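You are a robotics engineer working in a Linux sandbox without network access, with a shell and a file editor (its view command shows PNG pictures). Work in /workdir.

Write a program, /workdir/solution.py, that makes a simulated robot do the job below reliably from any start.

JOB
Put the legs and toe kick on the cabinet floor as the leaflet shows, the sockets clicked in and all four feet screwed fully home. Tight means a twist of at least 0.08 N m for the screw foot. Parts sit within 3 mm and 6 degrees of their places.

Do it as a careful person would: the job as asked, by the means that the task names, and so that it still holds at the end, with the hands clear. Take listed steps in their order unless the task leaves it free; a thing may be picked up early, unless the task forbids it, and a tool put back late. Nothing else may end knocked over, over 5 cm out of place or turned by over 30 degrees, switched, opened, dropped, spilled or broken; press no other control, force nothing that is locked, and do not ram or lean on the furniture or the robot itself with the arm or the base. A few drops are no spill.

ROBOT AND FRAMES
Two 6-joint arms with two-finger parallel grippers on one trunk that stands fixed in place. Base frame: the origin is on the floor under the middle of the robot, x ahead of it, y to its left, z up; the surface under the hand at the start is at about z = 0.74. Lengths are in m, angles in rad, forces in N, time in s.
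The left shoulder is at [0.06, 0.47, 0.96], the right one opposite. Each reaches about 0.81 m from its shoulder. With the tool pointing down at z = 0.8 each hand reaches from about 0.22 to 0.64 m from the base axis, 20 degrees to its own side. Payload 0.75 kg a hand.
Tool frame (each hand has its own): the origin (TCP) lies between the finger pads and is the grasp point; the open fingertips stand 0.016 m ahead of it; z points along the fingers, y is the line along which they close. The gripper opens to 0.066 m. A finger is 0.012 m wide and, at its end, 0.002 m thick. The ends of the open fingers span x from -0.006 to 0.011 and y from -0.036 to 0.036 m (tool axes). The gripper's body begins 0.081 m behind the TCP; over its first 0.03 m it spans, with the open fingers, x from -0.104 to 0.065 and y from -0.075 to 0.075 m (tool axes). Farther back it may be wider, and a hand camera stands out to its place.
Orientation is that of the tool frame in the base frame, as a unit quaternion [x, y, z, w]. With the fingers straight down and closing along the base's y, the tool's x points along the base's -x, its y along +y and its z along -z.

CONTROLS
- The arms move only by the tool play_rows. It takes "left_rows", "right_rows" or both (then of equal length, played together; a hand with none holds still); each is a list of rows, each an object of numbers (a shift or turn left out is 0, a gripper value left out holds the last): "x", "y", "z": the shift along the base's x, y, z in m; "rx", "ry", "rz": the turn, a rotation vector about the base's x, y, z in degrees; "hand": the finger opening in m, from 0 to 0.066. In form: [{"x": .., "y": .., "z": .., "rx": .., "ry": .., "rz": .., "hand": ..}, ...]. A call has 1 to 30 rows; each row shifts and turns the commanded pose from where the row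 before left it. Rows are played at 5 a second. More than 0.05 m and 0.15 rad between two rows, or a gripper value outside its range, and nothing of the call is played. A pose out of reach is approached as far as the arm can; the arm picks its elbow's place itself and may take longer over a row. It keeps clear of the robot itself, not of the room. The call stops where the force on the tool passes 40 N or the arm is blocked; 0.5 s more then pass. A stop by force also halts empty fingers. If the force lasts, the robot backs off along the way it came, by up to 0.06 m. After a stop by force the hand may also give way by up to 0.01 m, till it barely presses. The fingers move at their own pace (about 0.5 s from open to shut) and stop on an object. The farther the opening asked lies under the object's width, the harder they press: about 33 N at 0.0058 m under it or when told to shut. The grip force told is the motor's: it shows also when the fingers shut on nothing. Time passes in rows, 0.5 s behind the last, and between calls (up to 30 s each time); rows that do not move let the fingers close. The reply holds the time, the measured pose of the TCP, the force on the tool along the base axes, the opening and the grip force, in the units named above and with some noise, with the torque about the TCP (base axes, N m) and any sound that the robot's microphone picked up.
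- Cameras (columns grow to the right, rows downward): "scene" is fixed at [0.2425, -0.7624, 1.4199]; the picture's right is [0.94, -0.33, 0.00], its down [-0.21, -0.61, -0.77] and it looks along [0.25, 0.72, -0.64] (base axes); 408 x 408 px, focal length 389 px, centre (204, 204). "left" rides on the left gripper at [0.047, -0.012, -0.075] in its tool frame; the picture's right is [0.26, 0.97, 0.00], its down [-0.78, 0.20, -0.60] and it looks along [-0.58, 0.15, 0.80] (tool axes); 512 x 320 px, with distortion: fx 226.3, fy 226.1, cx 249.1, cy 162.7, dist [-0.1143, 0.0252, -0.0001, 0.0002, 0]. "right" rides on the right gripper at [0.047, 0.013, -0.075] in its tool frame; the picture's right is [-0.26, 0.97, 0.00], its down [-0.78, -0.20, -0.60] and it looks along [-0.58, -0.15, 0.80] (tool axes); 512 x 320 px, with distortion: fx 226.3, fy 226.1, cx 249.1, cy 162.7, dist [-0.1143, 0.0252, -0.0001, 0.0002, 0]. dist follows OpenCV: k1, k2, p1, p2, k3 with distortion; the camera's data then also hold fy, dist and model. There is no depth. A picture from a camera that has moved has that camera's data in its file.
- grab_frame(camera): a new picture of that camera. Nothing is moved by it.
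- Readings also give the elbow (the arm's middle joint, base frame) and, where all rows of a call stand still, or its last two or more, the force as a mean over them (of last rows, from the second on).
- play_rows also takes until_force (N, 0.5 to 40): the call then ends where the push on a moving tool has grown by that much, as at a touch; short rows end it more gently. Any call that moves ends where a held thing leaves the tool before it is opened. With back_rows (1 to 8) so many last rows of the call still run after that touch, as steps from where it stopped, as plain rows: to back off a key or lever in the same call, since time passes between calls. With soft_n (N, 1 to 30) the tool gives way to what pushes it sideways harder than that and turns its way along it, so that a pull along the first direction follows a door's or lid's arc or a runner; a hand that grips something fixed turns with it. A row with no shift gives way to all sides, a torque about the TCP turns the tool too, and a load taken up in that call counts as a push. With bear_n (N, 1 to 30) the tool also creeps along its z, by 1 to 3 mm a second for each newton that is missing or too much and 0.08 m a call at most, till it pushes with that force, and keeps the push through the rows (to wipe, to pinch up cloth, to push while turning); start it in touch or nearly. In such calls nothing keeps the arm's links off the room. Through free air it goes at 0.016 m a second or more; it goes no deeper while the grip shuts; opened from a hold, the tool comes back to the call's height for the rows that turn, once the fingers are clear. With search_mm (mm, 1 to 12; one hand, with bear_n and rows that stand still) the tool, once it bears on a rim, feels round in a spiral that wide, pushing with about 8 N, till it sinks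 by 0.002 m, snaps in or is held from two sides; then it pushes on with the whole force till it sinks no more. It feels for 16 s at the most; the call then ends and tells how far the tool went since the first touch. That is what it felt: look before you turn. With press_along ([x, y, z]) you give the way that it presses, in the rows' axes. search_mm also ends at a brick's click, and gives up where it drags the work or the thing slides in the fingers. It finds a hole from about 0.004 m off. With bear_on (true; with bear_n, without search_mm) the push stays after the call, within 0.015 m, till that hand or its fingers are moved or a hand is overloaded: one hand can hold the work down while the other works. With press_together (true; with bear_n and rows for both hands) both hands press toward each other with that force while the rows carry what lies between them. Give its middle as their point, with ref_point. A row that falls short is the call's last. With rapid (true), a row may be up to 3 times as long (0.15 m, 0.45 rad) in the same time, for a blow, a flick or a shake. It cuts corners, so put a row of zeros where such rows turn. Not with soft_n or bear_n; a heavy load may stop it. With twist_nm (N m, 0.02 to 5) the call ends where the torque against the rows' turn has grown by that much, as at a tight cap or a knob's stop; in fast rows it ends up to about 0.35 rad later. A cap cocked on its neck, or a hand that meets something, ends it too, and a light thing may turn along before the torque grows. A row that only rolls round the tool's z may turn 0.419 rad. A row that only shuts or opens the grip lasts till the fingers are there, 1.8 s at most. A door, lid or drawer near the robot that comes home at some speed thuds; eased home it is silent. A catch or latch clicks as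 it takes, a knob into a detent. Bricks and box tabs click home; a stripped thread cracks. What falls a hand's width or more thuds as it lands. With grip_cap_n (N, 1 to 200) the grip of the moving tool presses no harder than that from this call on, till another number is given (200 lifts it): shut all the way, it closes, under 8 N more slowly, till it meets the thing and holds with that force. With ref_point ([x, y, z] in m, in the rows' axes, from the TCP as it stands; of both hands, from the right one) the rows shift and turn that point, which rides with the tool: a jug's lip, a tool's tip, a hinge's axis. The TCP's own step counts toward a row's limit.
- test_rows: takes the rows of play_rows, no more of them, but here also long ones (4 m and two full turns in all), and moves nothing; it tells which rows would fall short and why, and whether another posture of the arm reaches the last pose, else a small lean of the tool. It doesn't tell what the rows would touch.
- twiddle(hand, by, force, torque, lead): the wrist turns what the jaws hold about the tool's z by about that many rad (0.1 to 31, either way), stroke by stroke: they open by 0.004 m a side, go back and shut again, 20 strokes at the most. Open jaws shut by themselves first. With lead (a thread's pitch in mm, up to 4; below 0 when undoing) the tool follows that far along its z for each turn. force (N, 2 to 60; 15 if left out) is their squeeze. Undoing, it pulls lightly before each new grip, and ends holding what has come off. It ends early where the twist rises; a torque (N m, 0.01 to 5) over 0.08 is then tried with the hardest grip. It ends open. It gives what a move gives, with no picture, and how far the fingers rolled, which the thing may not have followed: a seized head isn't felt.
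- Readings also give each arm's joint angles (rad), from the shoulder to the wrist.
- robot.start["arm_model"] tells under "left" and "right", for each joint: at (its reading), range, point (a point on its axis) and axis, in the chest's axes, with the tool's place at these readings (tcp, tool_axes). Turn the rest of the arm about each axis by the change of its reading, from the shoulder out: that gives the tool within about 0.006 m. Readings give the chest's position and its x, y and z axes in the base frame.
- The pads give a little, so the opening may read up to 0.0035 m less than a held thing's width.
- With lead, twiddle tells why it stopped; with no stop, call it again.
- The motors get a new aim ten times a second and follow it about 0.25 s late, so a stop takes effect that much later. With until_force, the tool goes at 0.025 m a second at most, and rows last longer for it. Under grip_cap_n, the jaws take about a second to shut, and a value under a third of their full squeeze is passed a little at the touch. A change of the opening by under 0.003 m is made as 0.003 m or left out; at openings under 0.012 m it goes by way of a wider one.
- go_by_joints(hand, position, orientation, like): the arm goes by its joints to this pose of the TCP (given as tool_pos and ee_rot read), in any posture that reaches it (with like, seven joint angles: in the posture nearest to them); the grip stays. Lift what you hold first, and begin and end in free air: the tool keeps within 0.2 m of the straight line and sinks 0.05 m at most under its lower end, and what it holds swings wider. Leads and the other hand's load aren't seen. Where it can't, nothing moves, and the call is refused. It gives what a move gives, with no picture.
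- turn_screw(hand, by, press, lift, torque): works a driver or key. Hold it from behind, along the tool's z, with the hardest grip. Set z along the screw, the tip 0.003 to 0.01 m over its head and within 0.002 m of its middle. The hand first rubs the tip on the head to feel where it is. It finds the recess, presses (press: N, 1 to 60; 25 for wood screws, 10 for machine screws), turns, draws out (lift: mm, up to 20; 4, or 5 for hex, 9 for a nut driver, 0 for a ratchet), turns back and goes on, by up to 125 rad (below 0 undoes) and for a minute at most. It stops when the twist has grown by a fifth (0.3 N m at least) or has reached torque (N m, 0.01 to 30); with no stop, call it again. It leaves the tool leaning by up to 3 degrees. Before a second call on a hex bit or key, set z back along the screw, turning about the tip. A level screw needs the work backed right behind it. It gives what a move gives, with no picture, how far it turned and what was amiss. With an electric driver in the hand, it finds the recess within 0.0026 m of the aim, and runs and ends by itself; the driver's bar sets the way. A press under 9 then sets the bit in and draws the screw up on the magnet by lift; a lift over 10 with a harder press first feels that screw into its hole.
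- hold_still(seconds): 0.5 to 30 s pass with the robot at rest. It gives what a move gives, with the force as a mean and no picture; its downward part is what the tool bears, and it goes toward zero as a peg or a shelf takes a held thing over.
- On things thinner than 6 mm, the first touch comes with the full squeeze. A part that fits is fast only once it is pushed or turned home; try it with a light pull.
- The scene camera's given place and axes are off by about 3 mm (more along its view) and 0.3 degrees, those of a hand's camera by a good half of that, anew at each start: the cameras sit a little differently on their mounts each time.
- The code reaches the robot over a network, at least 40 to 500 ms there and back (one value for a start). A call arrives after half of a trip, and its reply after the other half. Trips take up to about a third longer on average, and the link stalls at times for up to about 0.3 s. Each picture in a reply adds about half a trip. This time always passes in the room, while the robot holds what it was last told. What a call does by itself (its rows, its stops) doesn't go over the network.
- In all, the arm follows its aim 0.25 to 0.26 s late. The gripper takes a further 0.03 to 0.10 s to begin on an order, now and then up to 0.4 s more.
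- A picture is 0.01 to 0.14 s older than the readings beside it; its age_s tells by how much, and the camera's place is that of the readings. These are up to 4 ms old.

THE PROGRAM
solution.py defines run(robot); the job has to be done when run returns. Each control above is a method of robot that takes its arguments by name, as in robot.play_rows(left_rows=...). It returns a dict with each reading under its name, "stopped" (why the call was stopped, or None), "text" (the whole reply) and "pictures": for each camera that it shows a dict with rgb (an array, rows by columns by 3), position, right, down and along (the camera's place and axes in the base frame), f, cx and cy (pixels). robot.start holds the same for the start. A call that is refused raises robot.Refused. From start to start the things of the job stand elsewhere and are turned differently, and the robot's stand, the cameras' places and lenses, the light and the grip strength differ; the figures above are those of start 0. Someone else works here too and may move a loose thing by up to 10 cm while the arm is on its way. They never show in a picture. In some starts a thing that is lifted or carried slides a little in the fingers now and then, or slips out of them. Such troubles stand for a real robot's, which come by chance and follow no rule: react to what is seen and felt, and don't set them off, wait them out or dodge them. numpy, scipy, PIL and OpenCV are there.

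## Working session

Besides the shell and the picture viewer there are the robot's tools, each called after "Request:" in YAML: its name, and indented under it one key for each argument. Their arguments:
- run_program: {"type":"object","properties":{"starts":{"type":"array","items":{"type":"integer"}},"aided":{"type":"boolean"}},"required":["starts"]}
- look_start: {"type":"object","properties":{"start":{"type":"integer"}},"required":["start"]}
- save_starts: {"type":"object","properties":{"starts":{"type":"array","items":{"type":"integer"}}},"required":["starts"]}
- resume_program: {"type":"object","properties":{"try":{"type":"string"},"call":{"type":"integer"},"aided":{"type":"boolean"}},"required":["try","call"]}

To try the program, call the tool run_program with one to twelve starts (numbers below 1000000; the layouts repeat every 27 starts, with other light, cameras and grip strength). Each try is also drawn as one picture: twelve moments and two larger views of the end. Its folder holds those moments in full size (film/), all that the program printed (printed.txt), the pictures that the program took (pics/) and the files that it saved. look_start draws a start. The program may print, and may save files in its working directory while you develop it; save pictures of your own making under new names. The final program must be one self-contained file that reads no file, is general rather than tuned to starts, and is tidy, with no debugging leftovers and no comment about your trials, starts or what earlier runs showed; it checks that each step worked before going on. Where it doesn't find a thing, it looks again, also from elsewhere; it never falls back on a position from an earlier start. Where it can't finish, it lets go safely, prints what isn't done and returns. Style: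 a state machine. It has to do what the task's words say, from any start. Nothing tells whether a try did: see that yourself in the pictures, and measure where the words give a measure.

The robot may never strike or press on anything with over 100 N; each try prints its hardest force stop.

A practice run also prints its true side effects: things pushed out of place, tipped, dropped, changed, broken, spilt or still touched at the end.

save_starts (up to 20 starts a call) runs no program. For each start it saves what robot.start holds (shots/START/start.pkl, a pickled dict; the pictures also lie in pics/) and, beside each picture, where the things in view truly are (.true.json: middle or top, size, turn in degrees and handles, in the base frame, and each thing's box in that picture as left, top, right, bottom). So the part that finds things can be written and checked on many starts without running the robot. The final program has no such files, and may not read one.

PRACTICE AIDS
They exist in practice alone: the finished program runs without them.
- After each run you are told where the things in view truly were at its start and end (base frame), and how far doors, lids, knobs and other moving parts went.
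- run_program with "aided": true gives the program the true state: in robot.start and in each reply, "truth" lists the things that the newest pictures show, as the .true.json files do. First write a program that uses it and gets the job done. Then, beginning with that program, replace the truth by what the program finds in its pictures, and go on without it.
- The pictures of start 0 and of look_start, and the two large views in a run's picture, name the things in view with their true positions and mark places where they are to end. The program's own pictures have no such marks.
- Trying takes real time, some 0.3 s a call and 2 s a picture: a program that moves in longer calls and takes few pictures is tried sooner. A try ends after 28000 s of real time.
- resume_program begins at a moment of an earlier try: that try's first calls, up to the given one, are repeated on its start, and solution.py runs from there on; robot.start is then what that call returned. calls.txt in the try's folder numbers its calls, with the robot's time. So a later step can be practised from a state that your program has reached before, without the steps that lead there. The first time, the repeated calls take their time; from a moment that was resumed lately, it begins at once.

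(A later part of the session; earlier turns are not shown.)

```bash
cd /workdir; wc -l src/*.py; cat src/40_arm.py
```

```text
  111 src/10_geometry.py
  196 src/20_shapes.py
  272 src/40_arm.py
  217 src/50_vision.py
  116 src/55_finders.py
  353 src/60_plan.py
  437 src/70_skills.py
  194 src/80_job.py
 1896 total
# ---------------------------------------------------------------- arms

UPPER_ARM, ELBOW_SET = np.hypot(0.05955, 0.3), np.arctan2(0.05955, 0.3)
FOREARM, WRIST_TO_TCP = 0.3, 0.1997
JOINT_LOW = np.array([-2.9, -1.2, 0.42, -2.9, -1.7, -2.95])
JOINT_HIGH = np.array([2.9, 1.2, 2.9, 2.9, 2.1, 2.95])
# The straighter the elbow, the larger is the force that the joints' friction reads as.
ELBOW_AT_WORK, ELBOW_STRETCHED, ELBOW_ON_THE_WAY = 0.58, 0.78, 0.82
STIFFNESS = np.array([32, 200, 170, 7.8, 28, 7.8])
RELUCTANCE = np.array([0.05, 0.1, 0.04, 0.03, 0.03, 0.01])
QUIVER = 0.001 * UP    # a row that shifts this little makes the arm take up small turns in full
OPEN = 0.066
# How far the true arm may differ from its readings: joint zeros, bending under its own weight,
# link lengths, lean and place of the shoulder, place and aim of the camera.
ERROR_SPREAD = np.repeat([0.02, 0.05, 0.02, 0.01, 0.003, 0.006, 0.006, 0.002, 0.005], [3, 3, 2, 2, 2, 2, 3, 3, 3])


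def weight_on(q):
    """Measures of the gravity torque on the second to fifth joint."""
    upper, fore = q[1] + ELBOW_SET, q[1] + q[2]
    hand = np.cos(q[4]) * np.sin(fore) + np.sin(q[4]) * np.cos(q[3]) * np.cos(fore)
    elbow = 1.27 * FOREARM * np.sin(fore) + 0.054 * hand
    return np.array([2.05 * UPPER_ARM * np.sin(upper) + elbow, elbow,
                     -np.sin(q[3]) * np.sin(q[4]) * np.sin(fore),
                     np.cos(q[4]) * np.cos(q[3]) * np.sin(fore) + np.sin(q[4]) * np.cos(fore)])


def sag(q):
    """How far the joints hang beyond their aim."""
    return np.array([0, 0.005 + 0.026 * weight_on(q)[0], 0.006, 0, 0, 0])


def stiction(q):
    """How far the aim must lead a joint before it moves."""
    return np.array([0.003, 0.008 + 0.014 * weight_on(q)[0], 0.006, 0.003, 0.003, 0.004])


class Chain:
    """Kinematics of one arm, from its joint readings to its tool, with a set of errors."""

    def __init__(self, side, errors=0 * ERROR_SPREAD):
        self.errors = errors
        self.shoulder = Pose(errors[14:17] + [0.06, 0.47 * side, 0.96], matrix_of([*errors[12:14], 0]))
        self.upper, self.fore = UPPER_ARM + errors[10], FOREARM + errors[11]

    def bend(self, q):
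        return self.errors[:6] + np.r_[0, self.errors[6:10] * (weight_on(q) - [0.6, 0.35, 0, 0]), 0]

    def pose(self, q):
        q = q + self.bend(q)
        upper, fore = (rot_z(q[0]) @ rot_y(q[1] + angle) for angle in (ELBOW_SET, q[2]))
        hand = fore @ rot_z(q[3]) @ rot_y(q[4]) @ rot_z(q[5])
        return self.shoulder @ Pose((self.upper * upper + self.fore * fore + WRIST_TO_TCP * hand)[:, 2], hand)

    def wrist(self, q):
        return self.pose(q) @ [0, 0, -WRIST_TO_TCP]

    def solve(self, pose):
        """Joint readings for a tool pose, elbow up; a stretched arm if it is too far."""
        pose = self.shoulder.inverse @ pose
        wrist = pose @ [0, 0, -WRIST_TO_TCP]
        cosine = (wrist @ wrist - self.upper ** 2 - self.fore ** 2) / (2 * self.upper * self.fore)
        elbow = np.arccos(np.clip(cosine, -1, 1))
        upper = (np.arctan2(length(wrist[:2]), wrist[2])
                 - np.arctan2(self.fore * np.sin(elbow), self.upper + self.fore * np.cos(elbow)))
        swing = np.arctan2(wrist[1], wrist[0])
        hand = (rot_z(swing) @ rot_y(upper + elbow)).T @ pose.R
        q = np.array([swing, upper - ELBOW_SET, elbow + ELBOW_SET, np.arctan2(hand[1, 2], hand[0, 2]),
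                      np.arccos(np.clip(hand[2, 2], -1, 1)), np.arctan2(hand[2, 1], -hand[2, 0])])
        return q - self.bend(q - self.bend(q))

    def joints(self, pose, elbow=0.0):
        """As solve, but None where the arm cannot take that pose with its elbow bent so far."""
        q = self.solve(pose)
        return q if np.all((q > JOINT_LOW) & (q < JOINT_HIGH)) and q[2] > elbow else None

    def slopes(self, q, tip=Pose([0, 0, 0])):
        """How a frame on the tool shifts and turns with each joint."""
        here = self.pose(q) @ tip
        return np.array([here.way_to(self.pose(q + 1e-4 * d) @ tip) / 1e-4 for d in np.eye(6)]).T


def camera_pose(picture):
    axes = np.array([picture["right"], picture["down"], picture["along"]], float).T
    return Pose(picture["position"], Rotation.from_matrix(axes).as_matrix())


class Arm:
    """One arm: its readings, and moves that allow for the sag and friction of its joints."""

    def __init__(self, robot, name):
        self.robot, self.name = robot, name
        self.side = 1 if name == "left" else -1
        self.ideal = self.chain = Chain(self.side)
        self.heard, self.mat = "", None
        self.carried = None  # a Thing whose pose is in the tool frame
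        self.note(robot.start)
        self.mount = self.ideal.pose(self.q).inverse @ camera_pose(robot.start["pictures"][name])
        self.aim, self.lead = self.q - sag(self.q), np.zeros(6)

    def note(self, reply):
        self.q = self.ideal.solve(Pose(reply[self.name + "_tool_pos"],
                                       Rotation.from_quat(reply[self.name + "_ee_rot"]).as_matrix()))
        self.opening = reply[self.name + "_opening"]
        self.force = np.array(reply.get(self.name + "_mean force", reply[self.name + "_contact_force"]))
        self.heard += " ".join(line for line in reply["text"].split("\n") if "heard" in line)

    @property
    def pose(self):
        return self.chain.pose(self.q)

    def camera_on(self, chain):
        """The camera's pose in the tool frame."""
        return self.mount.nudged(chain.errors[17:])

    def stance(self, place, tilt=0.0):
        """Tool pose at a place, fingers down but tilted away from the shoulder."""
        away = place - self.chain.shoulder.p
        return Pose(place, rot_z(np.arctan2(away[1], away[0])) @ rot_y(-tilt) @ DOWN)

    def viewpoint(self, target, height, tilt, spin, lean=0):
        """A tool pose at a height from which the camera sees a spot of the table past the fingers.

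        The angles are in degrees and mirrored for the right arm; the tilt grows until the arm reaches.
        """
        target = np.array([*target[:2], TABLE])
        for angle in np.radians(np.arange(tilt, 70, 5)):
            R = self.stance(target, angle).R @ rot_x(np.radians(lean * self.side)) @ rot_z(np.radians(-spin * self.side))
            eye, sight = R @ self.mount.p, R @ self.mount.R @ [0, -0.3, 1]
            pose = Pose(target - eye - sight * (TABLE - height - eye[2]) / sight[2], R)
            if self.chain.joints(pose, ELBOW_ON_THE_WAY) is not None:
                return pose
        return None

    def engage(self):
        """Command a known pose, which all later rows count from."""
        self.aim, self.lead = self.q - sag(self.q), np.zeros(6)
        pose = self.ideal.pose(self.aim)
        self.note(self.robot.go_by_joints(hand=self.name, position=pose.p.tolist(),
                                          orientation=Rotation.from_matrix(pose.R).as_quat().tolist()))

    def play(self, aims, hand=None, rest=0, **options):
        """Command these joint aims one after another; returns why that was stopped, if it was."""
        steps, last = [], self.aim
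        for aim in aims:
            way = self.ideal.pose(last).way_to(self.ideal.pose(aim))
            turn = 0.13 if abs(aim - last)[:5].any() else 0.3
            count = 1 + int(max(length(way[:3]) / 0.04, length(way[3:]) / turn, abs(aim - last).max() / turn))
            steps += list(np.linspace(last, aim, count + 1)[1:])
            last = aim
        if rest:
            steps += [self.ideal.solve(self.ideal.pose(last).shifted(QUIVER))] + [last] * rest
        for first in range(0, len(steps), 30):
            rows = []
            for aim in steps[first:first + 30]:
                way = self.ideal.pose(self.aim).way_to(self.ideal.pose(aim))
                rows.append(dict(zip(("x", "y", "z", "rx", "ry", "rz"), np.r_[way[:3], np.degrees(way[3:])].tolist())))
                self.lead = np.clip(self.lead + aim + sag(aim) - self.aim - sag(self.aim), -stiction(aim), stiction(aim))
                self.aim = aim
            if hand is not None:
                rows[0]["hand"] = float(hand)
            reply = self.robot.play_rows(**{self.name + "_rows": rows}, **options)
            self.note(reply)
            if reply["stopped"]:
                self.aim, self.lead = self.q.copy(), np.zeros(6)
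            if self.carried and self.opening < self.carried.shape.grip_width - 0.006:
                lost, self.carried = self.carried, None
                raise Trouble(f"the {lost.shape.name} slipped out of the {self.name} hand")
            if reply["stopped"]:
                return reply["stopped"]
        return None

    def stairs(self, path):
        """The path as (joints, heading), with shoulder and elbow taking turns where the arm is stretched.

        There their friction reads as a force that stops the arm, unless both bear the same way:
        up (heading -1) or down (1).
        """
        steps = [(self.q, 0)]
        for last, q in zip([self.q] + list(path), path):
            if min(last[2], q[2]) > ELBOW_STRETCHED:
                steps.append((q, 0))
                continue
            marks = np.linspace(last, q, 2 + int(abs(q - last)[2] / 0.08))
            for before, after in zip(marks, marks[1:]):
                corner = np.r_[after[0], np.minimum(before, after)[1:3], after[3:]]
                rise = self.chain.wrist(corner) - self.chain.wrist(after)
                corner[3:] = self.chain.solve(self.chain.pose(after).shifted(rise))[3:]
                for heading, start, end in ((-1, before, corner), (1, corner, after)):
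                    if (way := abs(end - start)[1:3].max()) > 0.0015:
                        steps += [steps[-1]] + [(start, heading)] * 2 if steps[-1][1] != heading else []
                        steps += [(step, heading) for step in np.linspace(start, end, 2 + int(way / 0.025))[1:]]
            steps.append((q, steps[-1][1]))
        return steps[1:]

    def follow(self, path, **options):
        """Bring the joints themselves along a path, by aims that lead them."""
        aims, last, aim, lead = [], self.q, self.aim, self.lead
        for q, heading in self.stairs(path):
            moves = abs(q - last) > 0.0015
            needed = np.where(moves, np.sign(q - last) * stiction(q), lead)
            if heading:
                needed[1:3] = heading * np.where(moves, stiction(q), np.maximum(heading * lead, 0.6 * stiction(q)))[1:3]
            aim = aim + (q - last) * moves + 0.85 * (needed - lead) - (sag(q) - sag(last))
            aims.append(aim)
            last, lead = np.where(moves, q, last), needed
        stopped = self.play(aims, **options)
        if not stopped:
            self.lead = lead
        return stopped

    def line(self, start, goal, step=0.02):
        """Joint path for a straight way of the tool, or None if part of it is out of reach."""
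        way = start.way_to(goal)
        count = 1 + int(max(length(way[:3]) / step, length(way[3:]) / 0.12))
        path = [self.chain.joints(start.nudged(way * (i + 1) / count)) for i in range(count)]
        return None if any(q is None for q in path) else path

    def move(self, goal, step=0.02, **options):
        path = self.line(self.pose, goal, step)
        if path is None:
            raise Trouble(f"the {self.name} arm does not reach a pose")
        return self.follow(path, **options)

    def settle(self, goal, tip=(0, 0, 0), within=0.0012, tries=4):
        """Correct until a tip on the tool is where the goal puts it; returns the miss.

        The joints do not take small steps well, so a slight lean is accepted to spare them.
        """
        tip = Pose(tip)
        weights = np.array([1, 1, 0.4] + [0.04 + 0.4 * length(tip.p[:2])] * 3)
        for left in range(tries, -1, -1):
            miss = weights * (self.pose @ tip).way_to(goal @ tip)
            if length(miss) < within or not left:
                return length(miss)
            slopes = weights[:, None] * self.chain.slopes(self.q, tip)
            step = np.linalg.solve(slopes.T @ slopes + np.diag(RELUCTANCE ** 2), slopes.T @ miss)
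            self.follow([self.q + step], rest=1)

    def lower(self, goal, tip, stride=0.005):
        """Steer a tip straight down, step by step, until it is held up; returns the height that is left."""
        def height():
            return (self.pose @ tip - goal @ tip)[2]

        while (before := height()) > 0.0015:
            step = min(stride, before + 0.001)
            R = self.pose.nudged(0.3 * self.pose.way_to(goal)).R
            if self.move(Pose(goal @ tip + (before - step) * UP - R @ tip, R), step=0.003, rest=1):
                break
            if before - height() < 0.25 * step:
                break
        return height()

    def set_fingers(self, opening):
        self.play([], hand=opening, rest=3)

    def press(self, force):
        """Press straight down with about this force, from where the tool is; 0 eases off."""
        give = -self.chain.slopes(self.q)[2] / STIFFNESS
        lead = np.sign(give * force) * stiction(self.q) * (abs(give) > 2e-4)
        return self.play([self.q - sag(self.q) + give * force + lead], rest=2)

    def roll(self, angle):
        """Turn the last joint alone to this reading."""
        return self.play([np.r_[self.aim[:5], angle]])

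    def turn_pressing(self, force, rolls, twist):
        """Keep up a push along the fingers while the last joint goes through these readings, or until it meets a twist."""
        return self.press(0.7 * force) or self.play([self.aim] * 3 + [np.r_[self.aim[:5], roll] for roll in rolls],
                                                    bear_n=force, twist_nm=twist)
```

```bash
cd /workdir; cat src/60_plan.py
```

```text
# ---------------------------------------------------------------- planning

HOVER = 0.055          # how far the hand stands back from a grasp to look at it
EASY_REACH = 0.555     # from the shoulder, for work with the fingers straight down
LEAST_GAP = 0.006
OVER_PARTS = TABLE + 0.125   # an empty hand at this height clears any standing part, known or not
KICK_OPENING = 0.036
TURNS = np.radians(np.arange(0, 360, 15))


class Scene:
    """What is known to be where."""

    def __init__(self):
        self.table = self.rack = self.floor = self.kick = None
        self.loose = []
        self.placed = set()       # (part, hole) that are in their place
        self.turned = [0.0] * 4   # how far each foot has been screwed
        self.tight = set()        # holes whose foot is tight
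        self.kick_hung = False

    def seat(self, part, hole):
        """Where a part sits over a hole, in the floor's frame."""
        sunk = THREAD_LENGTH * min(self.turned[hole] / THREAD_TURN, 1) if part is FOOT else 0
        return Pose(HOLES[hole] + (SEAT_HEIGHT[part] - sunk) * UP)

    def mounted(self, part, hole):
        return Thing(part, self.floor.pose @ self.seat(part, hole))

    def built(self, but_hole=None):
        """All that is on the floor already."""
        things = [self.mounted(*key) for key in sorted(self.placed, key=lambda key: (key[0].name, key[1]))
                  if key[1] != but_hole]
        return things + [Thing(KICK, self.floor.pose @ KICK_SEAT)] * self.kick_hung

    def movable(self, but=None):
        return [thing for thing in self.loose + [self.kick] if thing is not None and thing is not but]

    def things(self, but=None, but_hole=None):
        return [self.floor] + self.built(but_hole) + self.movable(but)

    def within_table(self, points):
        """How far points are from the table's edges."""
        return -self.table.distance(points)

    def supports(self, spots):
        """Where things can stand: those spots that lie over the floor or the table, at the height of these."""
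        on_floor = (abs(self.floor.pose.inverse @ spots) < FLOOR_HALF)[:, :2].all(1)
        return np.c_[spots[:, :2], TABLE + FLOOR_THICKNESS * on_floor][on_floor | (self.within_table(spots) > 0)]

    def open_holes(self, part):
        return [hole for hole in range(4) if (part, hole) not in self.placed]


def gap(points, things):
    """The least distance from these points to the table and the things."""
    points = points.reshape(-1, 3)
    least, points = points[:, 2].min() - TABLE, points[points[:, 2] < TABLE + 0.17]
    for thing in things:
        near = points[length(points[:, :2] - thing.pose.p[:2]) < thing.shape.radius + 0.04]
        least = min(least, thing.distance(near).min(initial=0.04))
    return least


def backed(tool, distance=HOVER):
    return tool @ Pose([0, 0, -distance])


def reach_to(arm, points):
    return length((points - arm.chain.shoulder.p)[..., :2])


def effort(arm, tool, opening, things, rise):
    """How awkward it is to come to a tool pose, along the fingers and from above; inf if impossible."""
    joints = [arm.chain.joints(tool, ELBOW_AT_WORK)]
    if joints[0] is None:
        return np.inf
    poses = [tool, backed(tool, HOVER / 2), backed(tool), tool.shifted(rise * UP)]
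    joints += [arm.chain.joints(pose) for pose in poses[2:]]
    if any(q is None for q in joints) or min(q[4] for q in joints) < 0.14:
        return np.inf
    room = gap(np.array([pose @ hand_shape(opening).skin for pose in poses]), things)
    if room < LEAST_GAP:
        return np.inf
    q = joints[0]
    return 5 * max(0.9 - q[2], 0) + 0.3 * abs(q[3]) + 0.1 * abs(q[5]) + 100 * max(0.018 - room, 0)


def part_grasp(part, tilt=0.0, tips=False):
    """A tool pose in the part's frame, the fingers tilted from its axis about their closing line.

    Taking the part's top with the very tips gains a little reach.
    """
    grasp = Pose(part.grip_height * UP, rot_y(-tilt) @ DOWN)
    return backed(Pose((part.height - 0.008) * UP, grasp.R), 0.01) if tips else grasp


def best_turn(arm, place, grasp, things, rise=0.02, facing=None):
    """(effort, tool pose) for the best turn of a grasp about a round part's axis.

    facing is the side on which the camera is best placed.
    """
    options = []
    for turn in TURNS:
        tool = place @ Pose([0, 0, 0], rot_z(turn)) @ grasp
        cost = effort(arm, tool, OPEN, things, rise)
        options.append((cost + (0 if facing is None else 1 - facing @ tool.R[:, 0]), tool))
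    return min(options, key=lambda option: option[0])


def part_picks(arms, thing, things):
    """Ways to take a standing part, as (arm, tool pose), the steepest first."""
    for tips, tilt in product((False, True), np.radians([0, 15, 25, 35, 45, 51, 55, 59])):
        for arm in sorted(arms, key=lambda arm: reach_to(arm, thing.pose.p)):
            cost, tool = best_turn(arm, thing.pose, part_grasp(thing.shape, tilt, tips), things)
            if cost < np.inf:
                yield arm, tool


def resting_places(scene, things):
    """Spots on the table or the floor where a small part can stand with room around it."""
    spots = lattice(np.arange(0.24, 0.59, 0.01), np.arange(-0.51, 0.52, 0.01), [TABLE])
    spots = spots[scene.within_table(spots) > 0.045]
    local = scene.floor.pose.inverse @ spots
    beyond = (abs(local) - FLOOR_HALF)[:, :2].max(1)
    on_floor = (beyond < -0.025) & (length(local[:, None] - HOLES).min(1) > 0.042)
    spots[on_floor, 2] += FLOOR_THICKNESS
    spots = spots[on_floor | (beyond > 0.045)]
    for thing in things + [scene.rack]:
        if thing is not scene.floor:
            spots = spots[np.min([thing.distance(spots + z * UP) for z in (0.002, 0.03)], 0) > 0.045]
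    return spots


def plan_rest(scene, arm, thing, grasp, taker, toward, keep_out=()):
    """Where an arm should stand a part so that the taker can grasp it from straight above."""
    things = scene.things(but=thing)
    spots = resting_places(scene, things + list(keep_out))
    spots = spots[(reach_to(taker, spots) < EASY_REACH) & (reach_to(arm, spots) < EASY_REACH + 0.2 * np.sin(
        np.arccos(abs(grasp.R[2, 2]))))]
    strain = sum(4 * abs(reach_to(a, spots) - 0.5) for a in {arm, taker})
    for spot in spots[np.argsort(length(spots - toward) + strain)][:80:2]:
        cost, tool = best_turn(arm, Pose(spot), grasp, things)
        if cost < 1.5 and best_turn(taker, Pose(spot), part_grasp(thing.shape), things)[0] < 1.5:
            return tool
    return None


def plan_move(scene, arms, thing, taker=None, toward=None, keep_out=()):
    """(arm, tool pose to pick, tool pose to set down) that bring a part within the taker's easy reach."""
    for arm, pick in islice(part_picks(arms, thing, scene.things(but=thing)), 4):
        rest = plan_rest(scene, arm, thing, thing.pose.inverse @ pick, taker or arm,
                         thing.pose.p if toward is None else toward, keep_out)
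        if rest is not None:
            return arm, pick, rest
    return None


def in_the_way(scene, arms, thing):
    """The loose things that keep the hands from a part, and the room that a hand needs there."""
    for arm, tool in part_picks(arms, thing, [scene.floor] + scene.built()):
        hands = [Thing(hand_shape(OPEN), pose) for pose in (tool, backed(tool))]
        points = np.array([hand.skin for hand in hands])
        room = Thing(Shape("room", [Box(points.min((0, 1)), points.max((0, 1)))]), Pose([0, 0, 0]))
        return [other for other in scene.movable(but=thing) if gap(points, [other]) < LEAST_GAP], [room]
    return [], []


def worst_reach(arms, floor):
    return np.min([reach_to(arm, floor @ HOLES) for arm in arms], 0).max()


def floor_way(start, goal):
    """Poses of the floor on its way to a goal: first slid, then turned."""
    way = start.way_to(goal)
    slides = np.linspace(0, 1, 2 + int(length(way[:3]) / 0.01))[1:]
    turns = np.linspace(0, 1, 2 + int(length(way[3:]) / 0.05))[1:]
    return [start.nudged(way * np.repeat([a, b], 3)) for a, b in [(a, 0) for a in slides] + [(1, b) for b in turns]]


def plan_floor(scene, arms):
    """(way, things that block it) to a pose of the floor where all of its holes are in easy reach."""
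    start, options = scene.floor.pose, []
    for x, y, lean, yaw in product(np.arange(0.35, 0.42, 0.005), np.arange(-0.08, 0.081, 0.01),
                                   np.radians([-10, -5, 0, 5, 10]), (-np.pi / 2, np.pi / 2)):
        goal = upright(x, y, yaw=yaw + lean)
        reach, turn = worst_reach(arms, goal), abs(wrap(goal.yaw - start.yaw))
        if reach < EASY_REACH - 0.005 and scene.within_table(goal @ HOLES).min() > 0.025:
            options.append((40 * max(reach - 0.53, 0) + 2 * length(goal.p - start.p) + turn + abs(lean) + (yaw > 0), goal))
    standing = [thing for thing in scene.movable() if thing.pose.p[2] < TABLE + 0.009] + [scene.rack]
    needed = [min(scene.floor.distance(thing.skin).min() - 0.002, 0.02) for thing in standing]
    best = (np.inf, None, None)
    for cost, goal in sorted(options, key=lambda option: option[0]):
        if cost >= best[0]:
            break
        way = floor_way(start, goal)
        blockers = [thing for thing, least in zip(standing, needed)
                    if FLOOR.distance(np.array([pose.inverse @ thing.skin for pose in way])).min() < least]
        if scene.rack not in blockers and cost + 0.6 * len(blockers) < best[0]:
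            best = (cost + 0.6 * len(blockers), way, blockers)
    return best[1:]


def plan_handle(scene, arms, way):
    """(arm, hole, grasp in the floor's frame) of a socket by which the floor can be led along a way."""
    options = []
    for arm, hole, turn in product(arms, range(4), TURNS):
        if (SOCKET, hole) in scene.placed:
            grasp = scene.seat(SOCKET, hole) @ Pose([0, 0, 0], rot_z(turn)) @ part_grasp(SOCKET)
            costs = [effort(arm, scene.floor.pose @ grasp, OPEN, scene.things(but_hole=hole), 0)]
            costs += [effort(arm, pose @ grasp, OPEN, scene.movable(), 0) for pose in way[::-3]]
            if max(costs) < np.inf:
                rolls = [arm.chain.solve(pose @ grasp)[5] for pose in [scene.floor.pose] + way]
                if abs(np.diff(rolls)).max() < 1:
                    options.append((max(costs) + 1 - unit(HOLES[hole]) @ grasp.R[:, 0], arm, hole, grasp))
    return min(options, key=lambda option: option[0])[1:] if options else None


def kick_grasp(along, tilt, flip=0.0, lean=0.0):
    """A tool pose on the board's top edge: tilted in the board's plane, leaning out of it."""
    return Pose([along, 0, KICK.height - 0.012], rot_x(lean) @ rot_y(-tilt) @ rot_z(flip) @ DOWN)


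def kick_opening(grasp):
    """Narrow, to stay clear of the rings, but wider for a hand that leans."""
    return round(KICK_OPENING + 0.03 * abs(grasp.R[1, 2]), 3)


def kick_effort(arm, pose, grasp, things, rise):
    rings = Thing(Shape("rings", KICK.pieces[1:]), pose)
    tool = pose @ grasp
    body = tool @ np.vstack([piece.skin for piece in hand_shape(KICK_OPENING).pieces[4:]])
    if arm.chain.joints(tool) is None or gap(body, [Thing(KICK, pose)]) < LEAST_GAP:
        return np.inf
    return effort(arm, tool, kick_opening(grasp), things + [rings], rise)


def hanging_grasps(scene, arms):
    """(effort, arm, grasp) for the balanced grasps by which the toe kick can be lowered over the legs."""
    seat, things = scene.floor.pose @ KICK_SEAT, scene.things(but=scene.kick)
    options = [(kick_effort(arm, seat, grasp, things, 0.075) + abs(tilt), arm, grasp) for arm in arms
               for tilt, flip in product(np.radians(np.arange(-40, 41, 10)), (0, np.pi))
               for grasp in [kick_grasp(0, tilt, flip)]]
    return sorted([option for option in options if option[0] < np.inf], key=lambda option: option[0])


def plan_hanging(scene, grasps, pose):
    """The best of these (effort, arm, grasp) that also takes the toe kick from a pose."""
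    things = scene.things(but=scene.kick)
    options = [(cost + kick_effort(arm, pose, grasp, things, 0.04), arm, grasp) for cost, arm, grasp in grasps]
    return min([option for option in options if option[0] < 3], key=lambda option: option[0], default=None)


def kick_picks(scene, arms, alongs, leans):
    """(effort, arm, grasp, grasp once the board has come in line with the fingers), the best first."""
    picks, things = [], scene.things(but=scene.kick)
    for arm, along, end, tilt, flip, lean in product(arms, alongs, (-1, 1), np.radians(np.arange(-60, 61, 10)),
                                                     (0, np.pi), np.radians(leans)):
        grasp = kick_grasp(along * end, tilt, flip, lean)
        cost = kick_effort(arm, scene.kick.pose, grasp, things, 0.03) + 12 * along + abs(tilt) + 6 * abs(lean)
        if cost < np.inf:
            picks.append((cost, arm, grasp, kick_grasp(along * end, tilt, flip)))
    return sorted(picks, key=lambda pick: pick[0])


def plan_kick_slide(scene, picks):
    """(arm, grasp, way) that draws the toe kick lengthwise to the arm's side, by the end that is there."""
    for _, arm, grasp, _ in picks:
        outward = unit(grasp.p * [1, 0, 0])
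        distance = (scene.kick.pose.inverse @ arm.chain.shoulder.p) @ outward - 0.19
        way = [scene.kick.pose @ Pose(outward * step) for step in np.arange(0, distance, 0.01)]
        if len(way) > 3 and scene.within_table(way[-1] @ KICK.skin).min() > 0.02:
            if all(kick_effort(arm, pose, grasp, [scene.floor] + scene.built(), 0) < np.inf for pose in way[::-3]):
                return arm, grasp, way
    return None


def plan_kick_move(scene, arms, picks, keep_out):
    """(arm, grasp, grasp once shut, resting pose, things in the way) to carry the toe kick to where it is easy to take."""
    kick, fixed, options = scene.kick, [scene.floor] + scene.built(), []
    grasps = hanging_grasps(scene, arms)
    for x, y, yaw in product(np.arange(0.28, 0.6, 0.015), np.arange(-0.45, 0.46, 0.03), TURNS):
        pose = upright(x, y, yaw=yaw)
        ends = pose @ KICK.skin[[0, len(KICK.pieces[0].skin) - 1]]
        reach = min(reach_to(arm, pose.p) for arm in arms)
        if scene.within_table(ends).min() > 0.03 and ends[:, 0].max() < 0.64 and reach < 0.66:
            options.append((3 * length(pose.p - kick.pose.p) + 0.4 * abs(wrap(yaw - kick.pose.yaw))
                            + 8 * max(reach - 0.55, 0), pose))
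    best = (np.inf,)
    for cost, pose in sorted(options, key=lambda option: option[0]):
        if cost >= best[0]:
            break
        skin = pose @ KICK.skin
        if min(thing.distance(skin).min() for thing in [scene.floor, scene.rack, *keep_out]) < 0.016:
            continue
        blockers = [thing for thing in scene.loose if thing.distance(skin).min() < 0.02]
        others = fixed + [thing for thing in scene.loose if thing not in blockers]
        cost += 1.5 * len(blockers)
        if cost >= best[0] or min(thing.distance(skin).min() for thing in fixed) < 0.016:
            continue
        setting = [(extra - picks[0][0] + kick_effort(arm, pose, held, others, 0.06), arm, grasp, held)
                   for extra, arm, grasp, held in picks[:4]]
        extra, arm, grasp, held = min(setting, key=lambda option: option[0])
        if cost + extra < best[0]:
            cost += extra + min([more + kick_effort(taker, pose, final, others, 0.04) for more, taker, final in grasps],
                                default=0)
            if cost < best[0]:
                best = (cost, arm, grasp, held, pose, blockers)
    return best[1:] or None


def watching_posts(scene, arm):
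    """Two tool poses, on the arm's own side of the floor, from which its camera sees the front legs."""
    middle, posts = scene.floor.pose @ HOLES[:2].mean(0), []
    for bearing in np.radians([65, 115]):
        away = np.array([np.cos(bearing), arm.side * np.sin(bearing), 0])
        place = middle * [1, 1, 0] + 0.25 * away + 0.98 * UP
        posts.append(Pose(place, rot_z(np.arctan2(-away[1], -away[0])) @ rot_y(-0.55) @ DOWN))
    return posts


def route(arm, goal, body, things, margin):
    """Joint paths (up, across, down) that take the hand and its load to a goal, as low as is clear."""
    start, chain = arm.pose, arm.chain

    def raised(pose, z):
        inward = unit((chain.shoulder.p - pose.p) * [1, 1, 0])
        for pull in np.arange(0, 0.15, 0.005):
            higher = pose.shifted(max(z - pose.p[2], 0) * UP + pull * inward)
            if chain.joints(higher, ELBOW_ON_THE_WAY) is not None:
                return higher
        return pose

    def room(path):
        return gap(np.array([chain.pose(q) @ body for q in path]), things)

    def shaft(low, high):
        return [chain.solve(low.nudged(low.way_to(high) * t)) for t in np.linspace(0, 1, 2 + int(length(high.p - low.p) / 0.02))]

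    best = (-np.inf, None)
    for z in np.arange(min(start.p[2], goal.p[2]) if arm.carried else OVER_PARTS, 1.07, 0.012):
        up, down = shaft(start, raised(start, z)), shaft(goal, raised(goal, z))[::-1]
        level = list(np.linspace(up[-1], down[0], 2 + int(abs(down[0] - up[-1]).max() / 0.05)))
        spare = min(room(level) - margin, room(up) - min(margin, room(up[:1]) - 0.003),
                    room(down) - min(margin, room(down[-1:]) - 0.003))
        best = max(best, (spare, up[1:] + up[-1:] * 2 + level[1:] + level[-1:] * 2 + down[1:]), key=lambda b: b[0])
        if spare >= 0:
            break
    if best[0] < LEAST_GAP - margin:
        raise Trouble(f"the {arm.name} hand has no clear way")
    return best[1]
```

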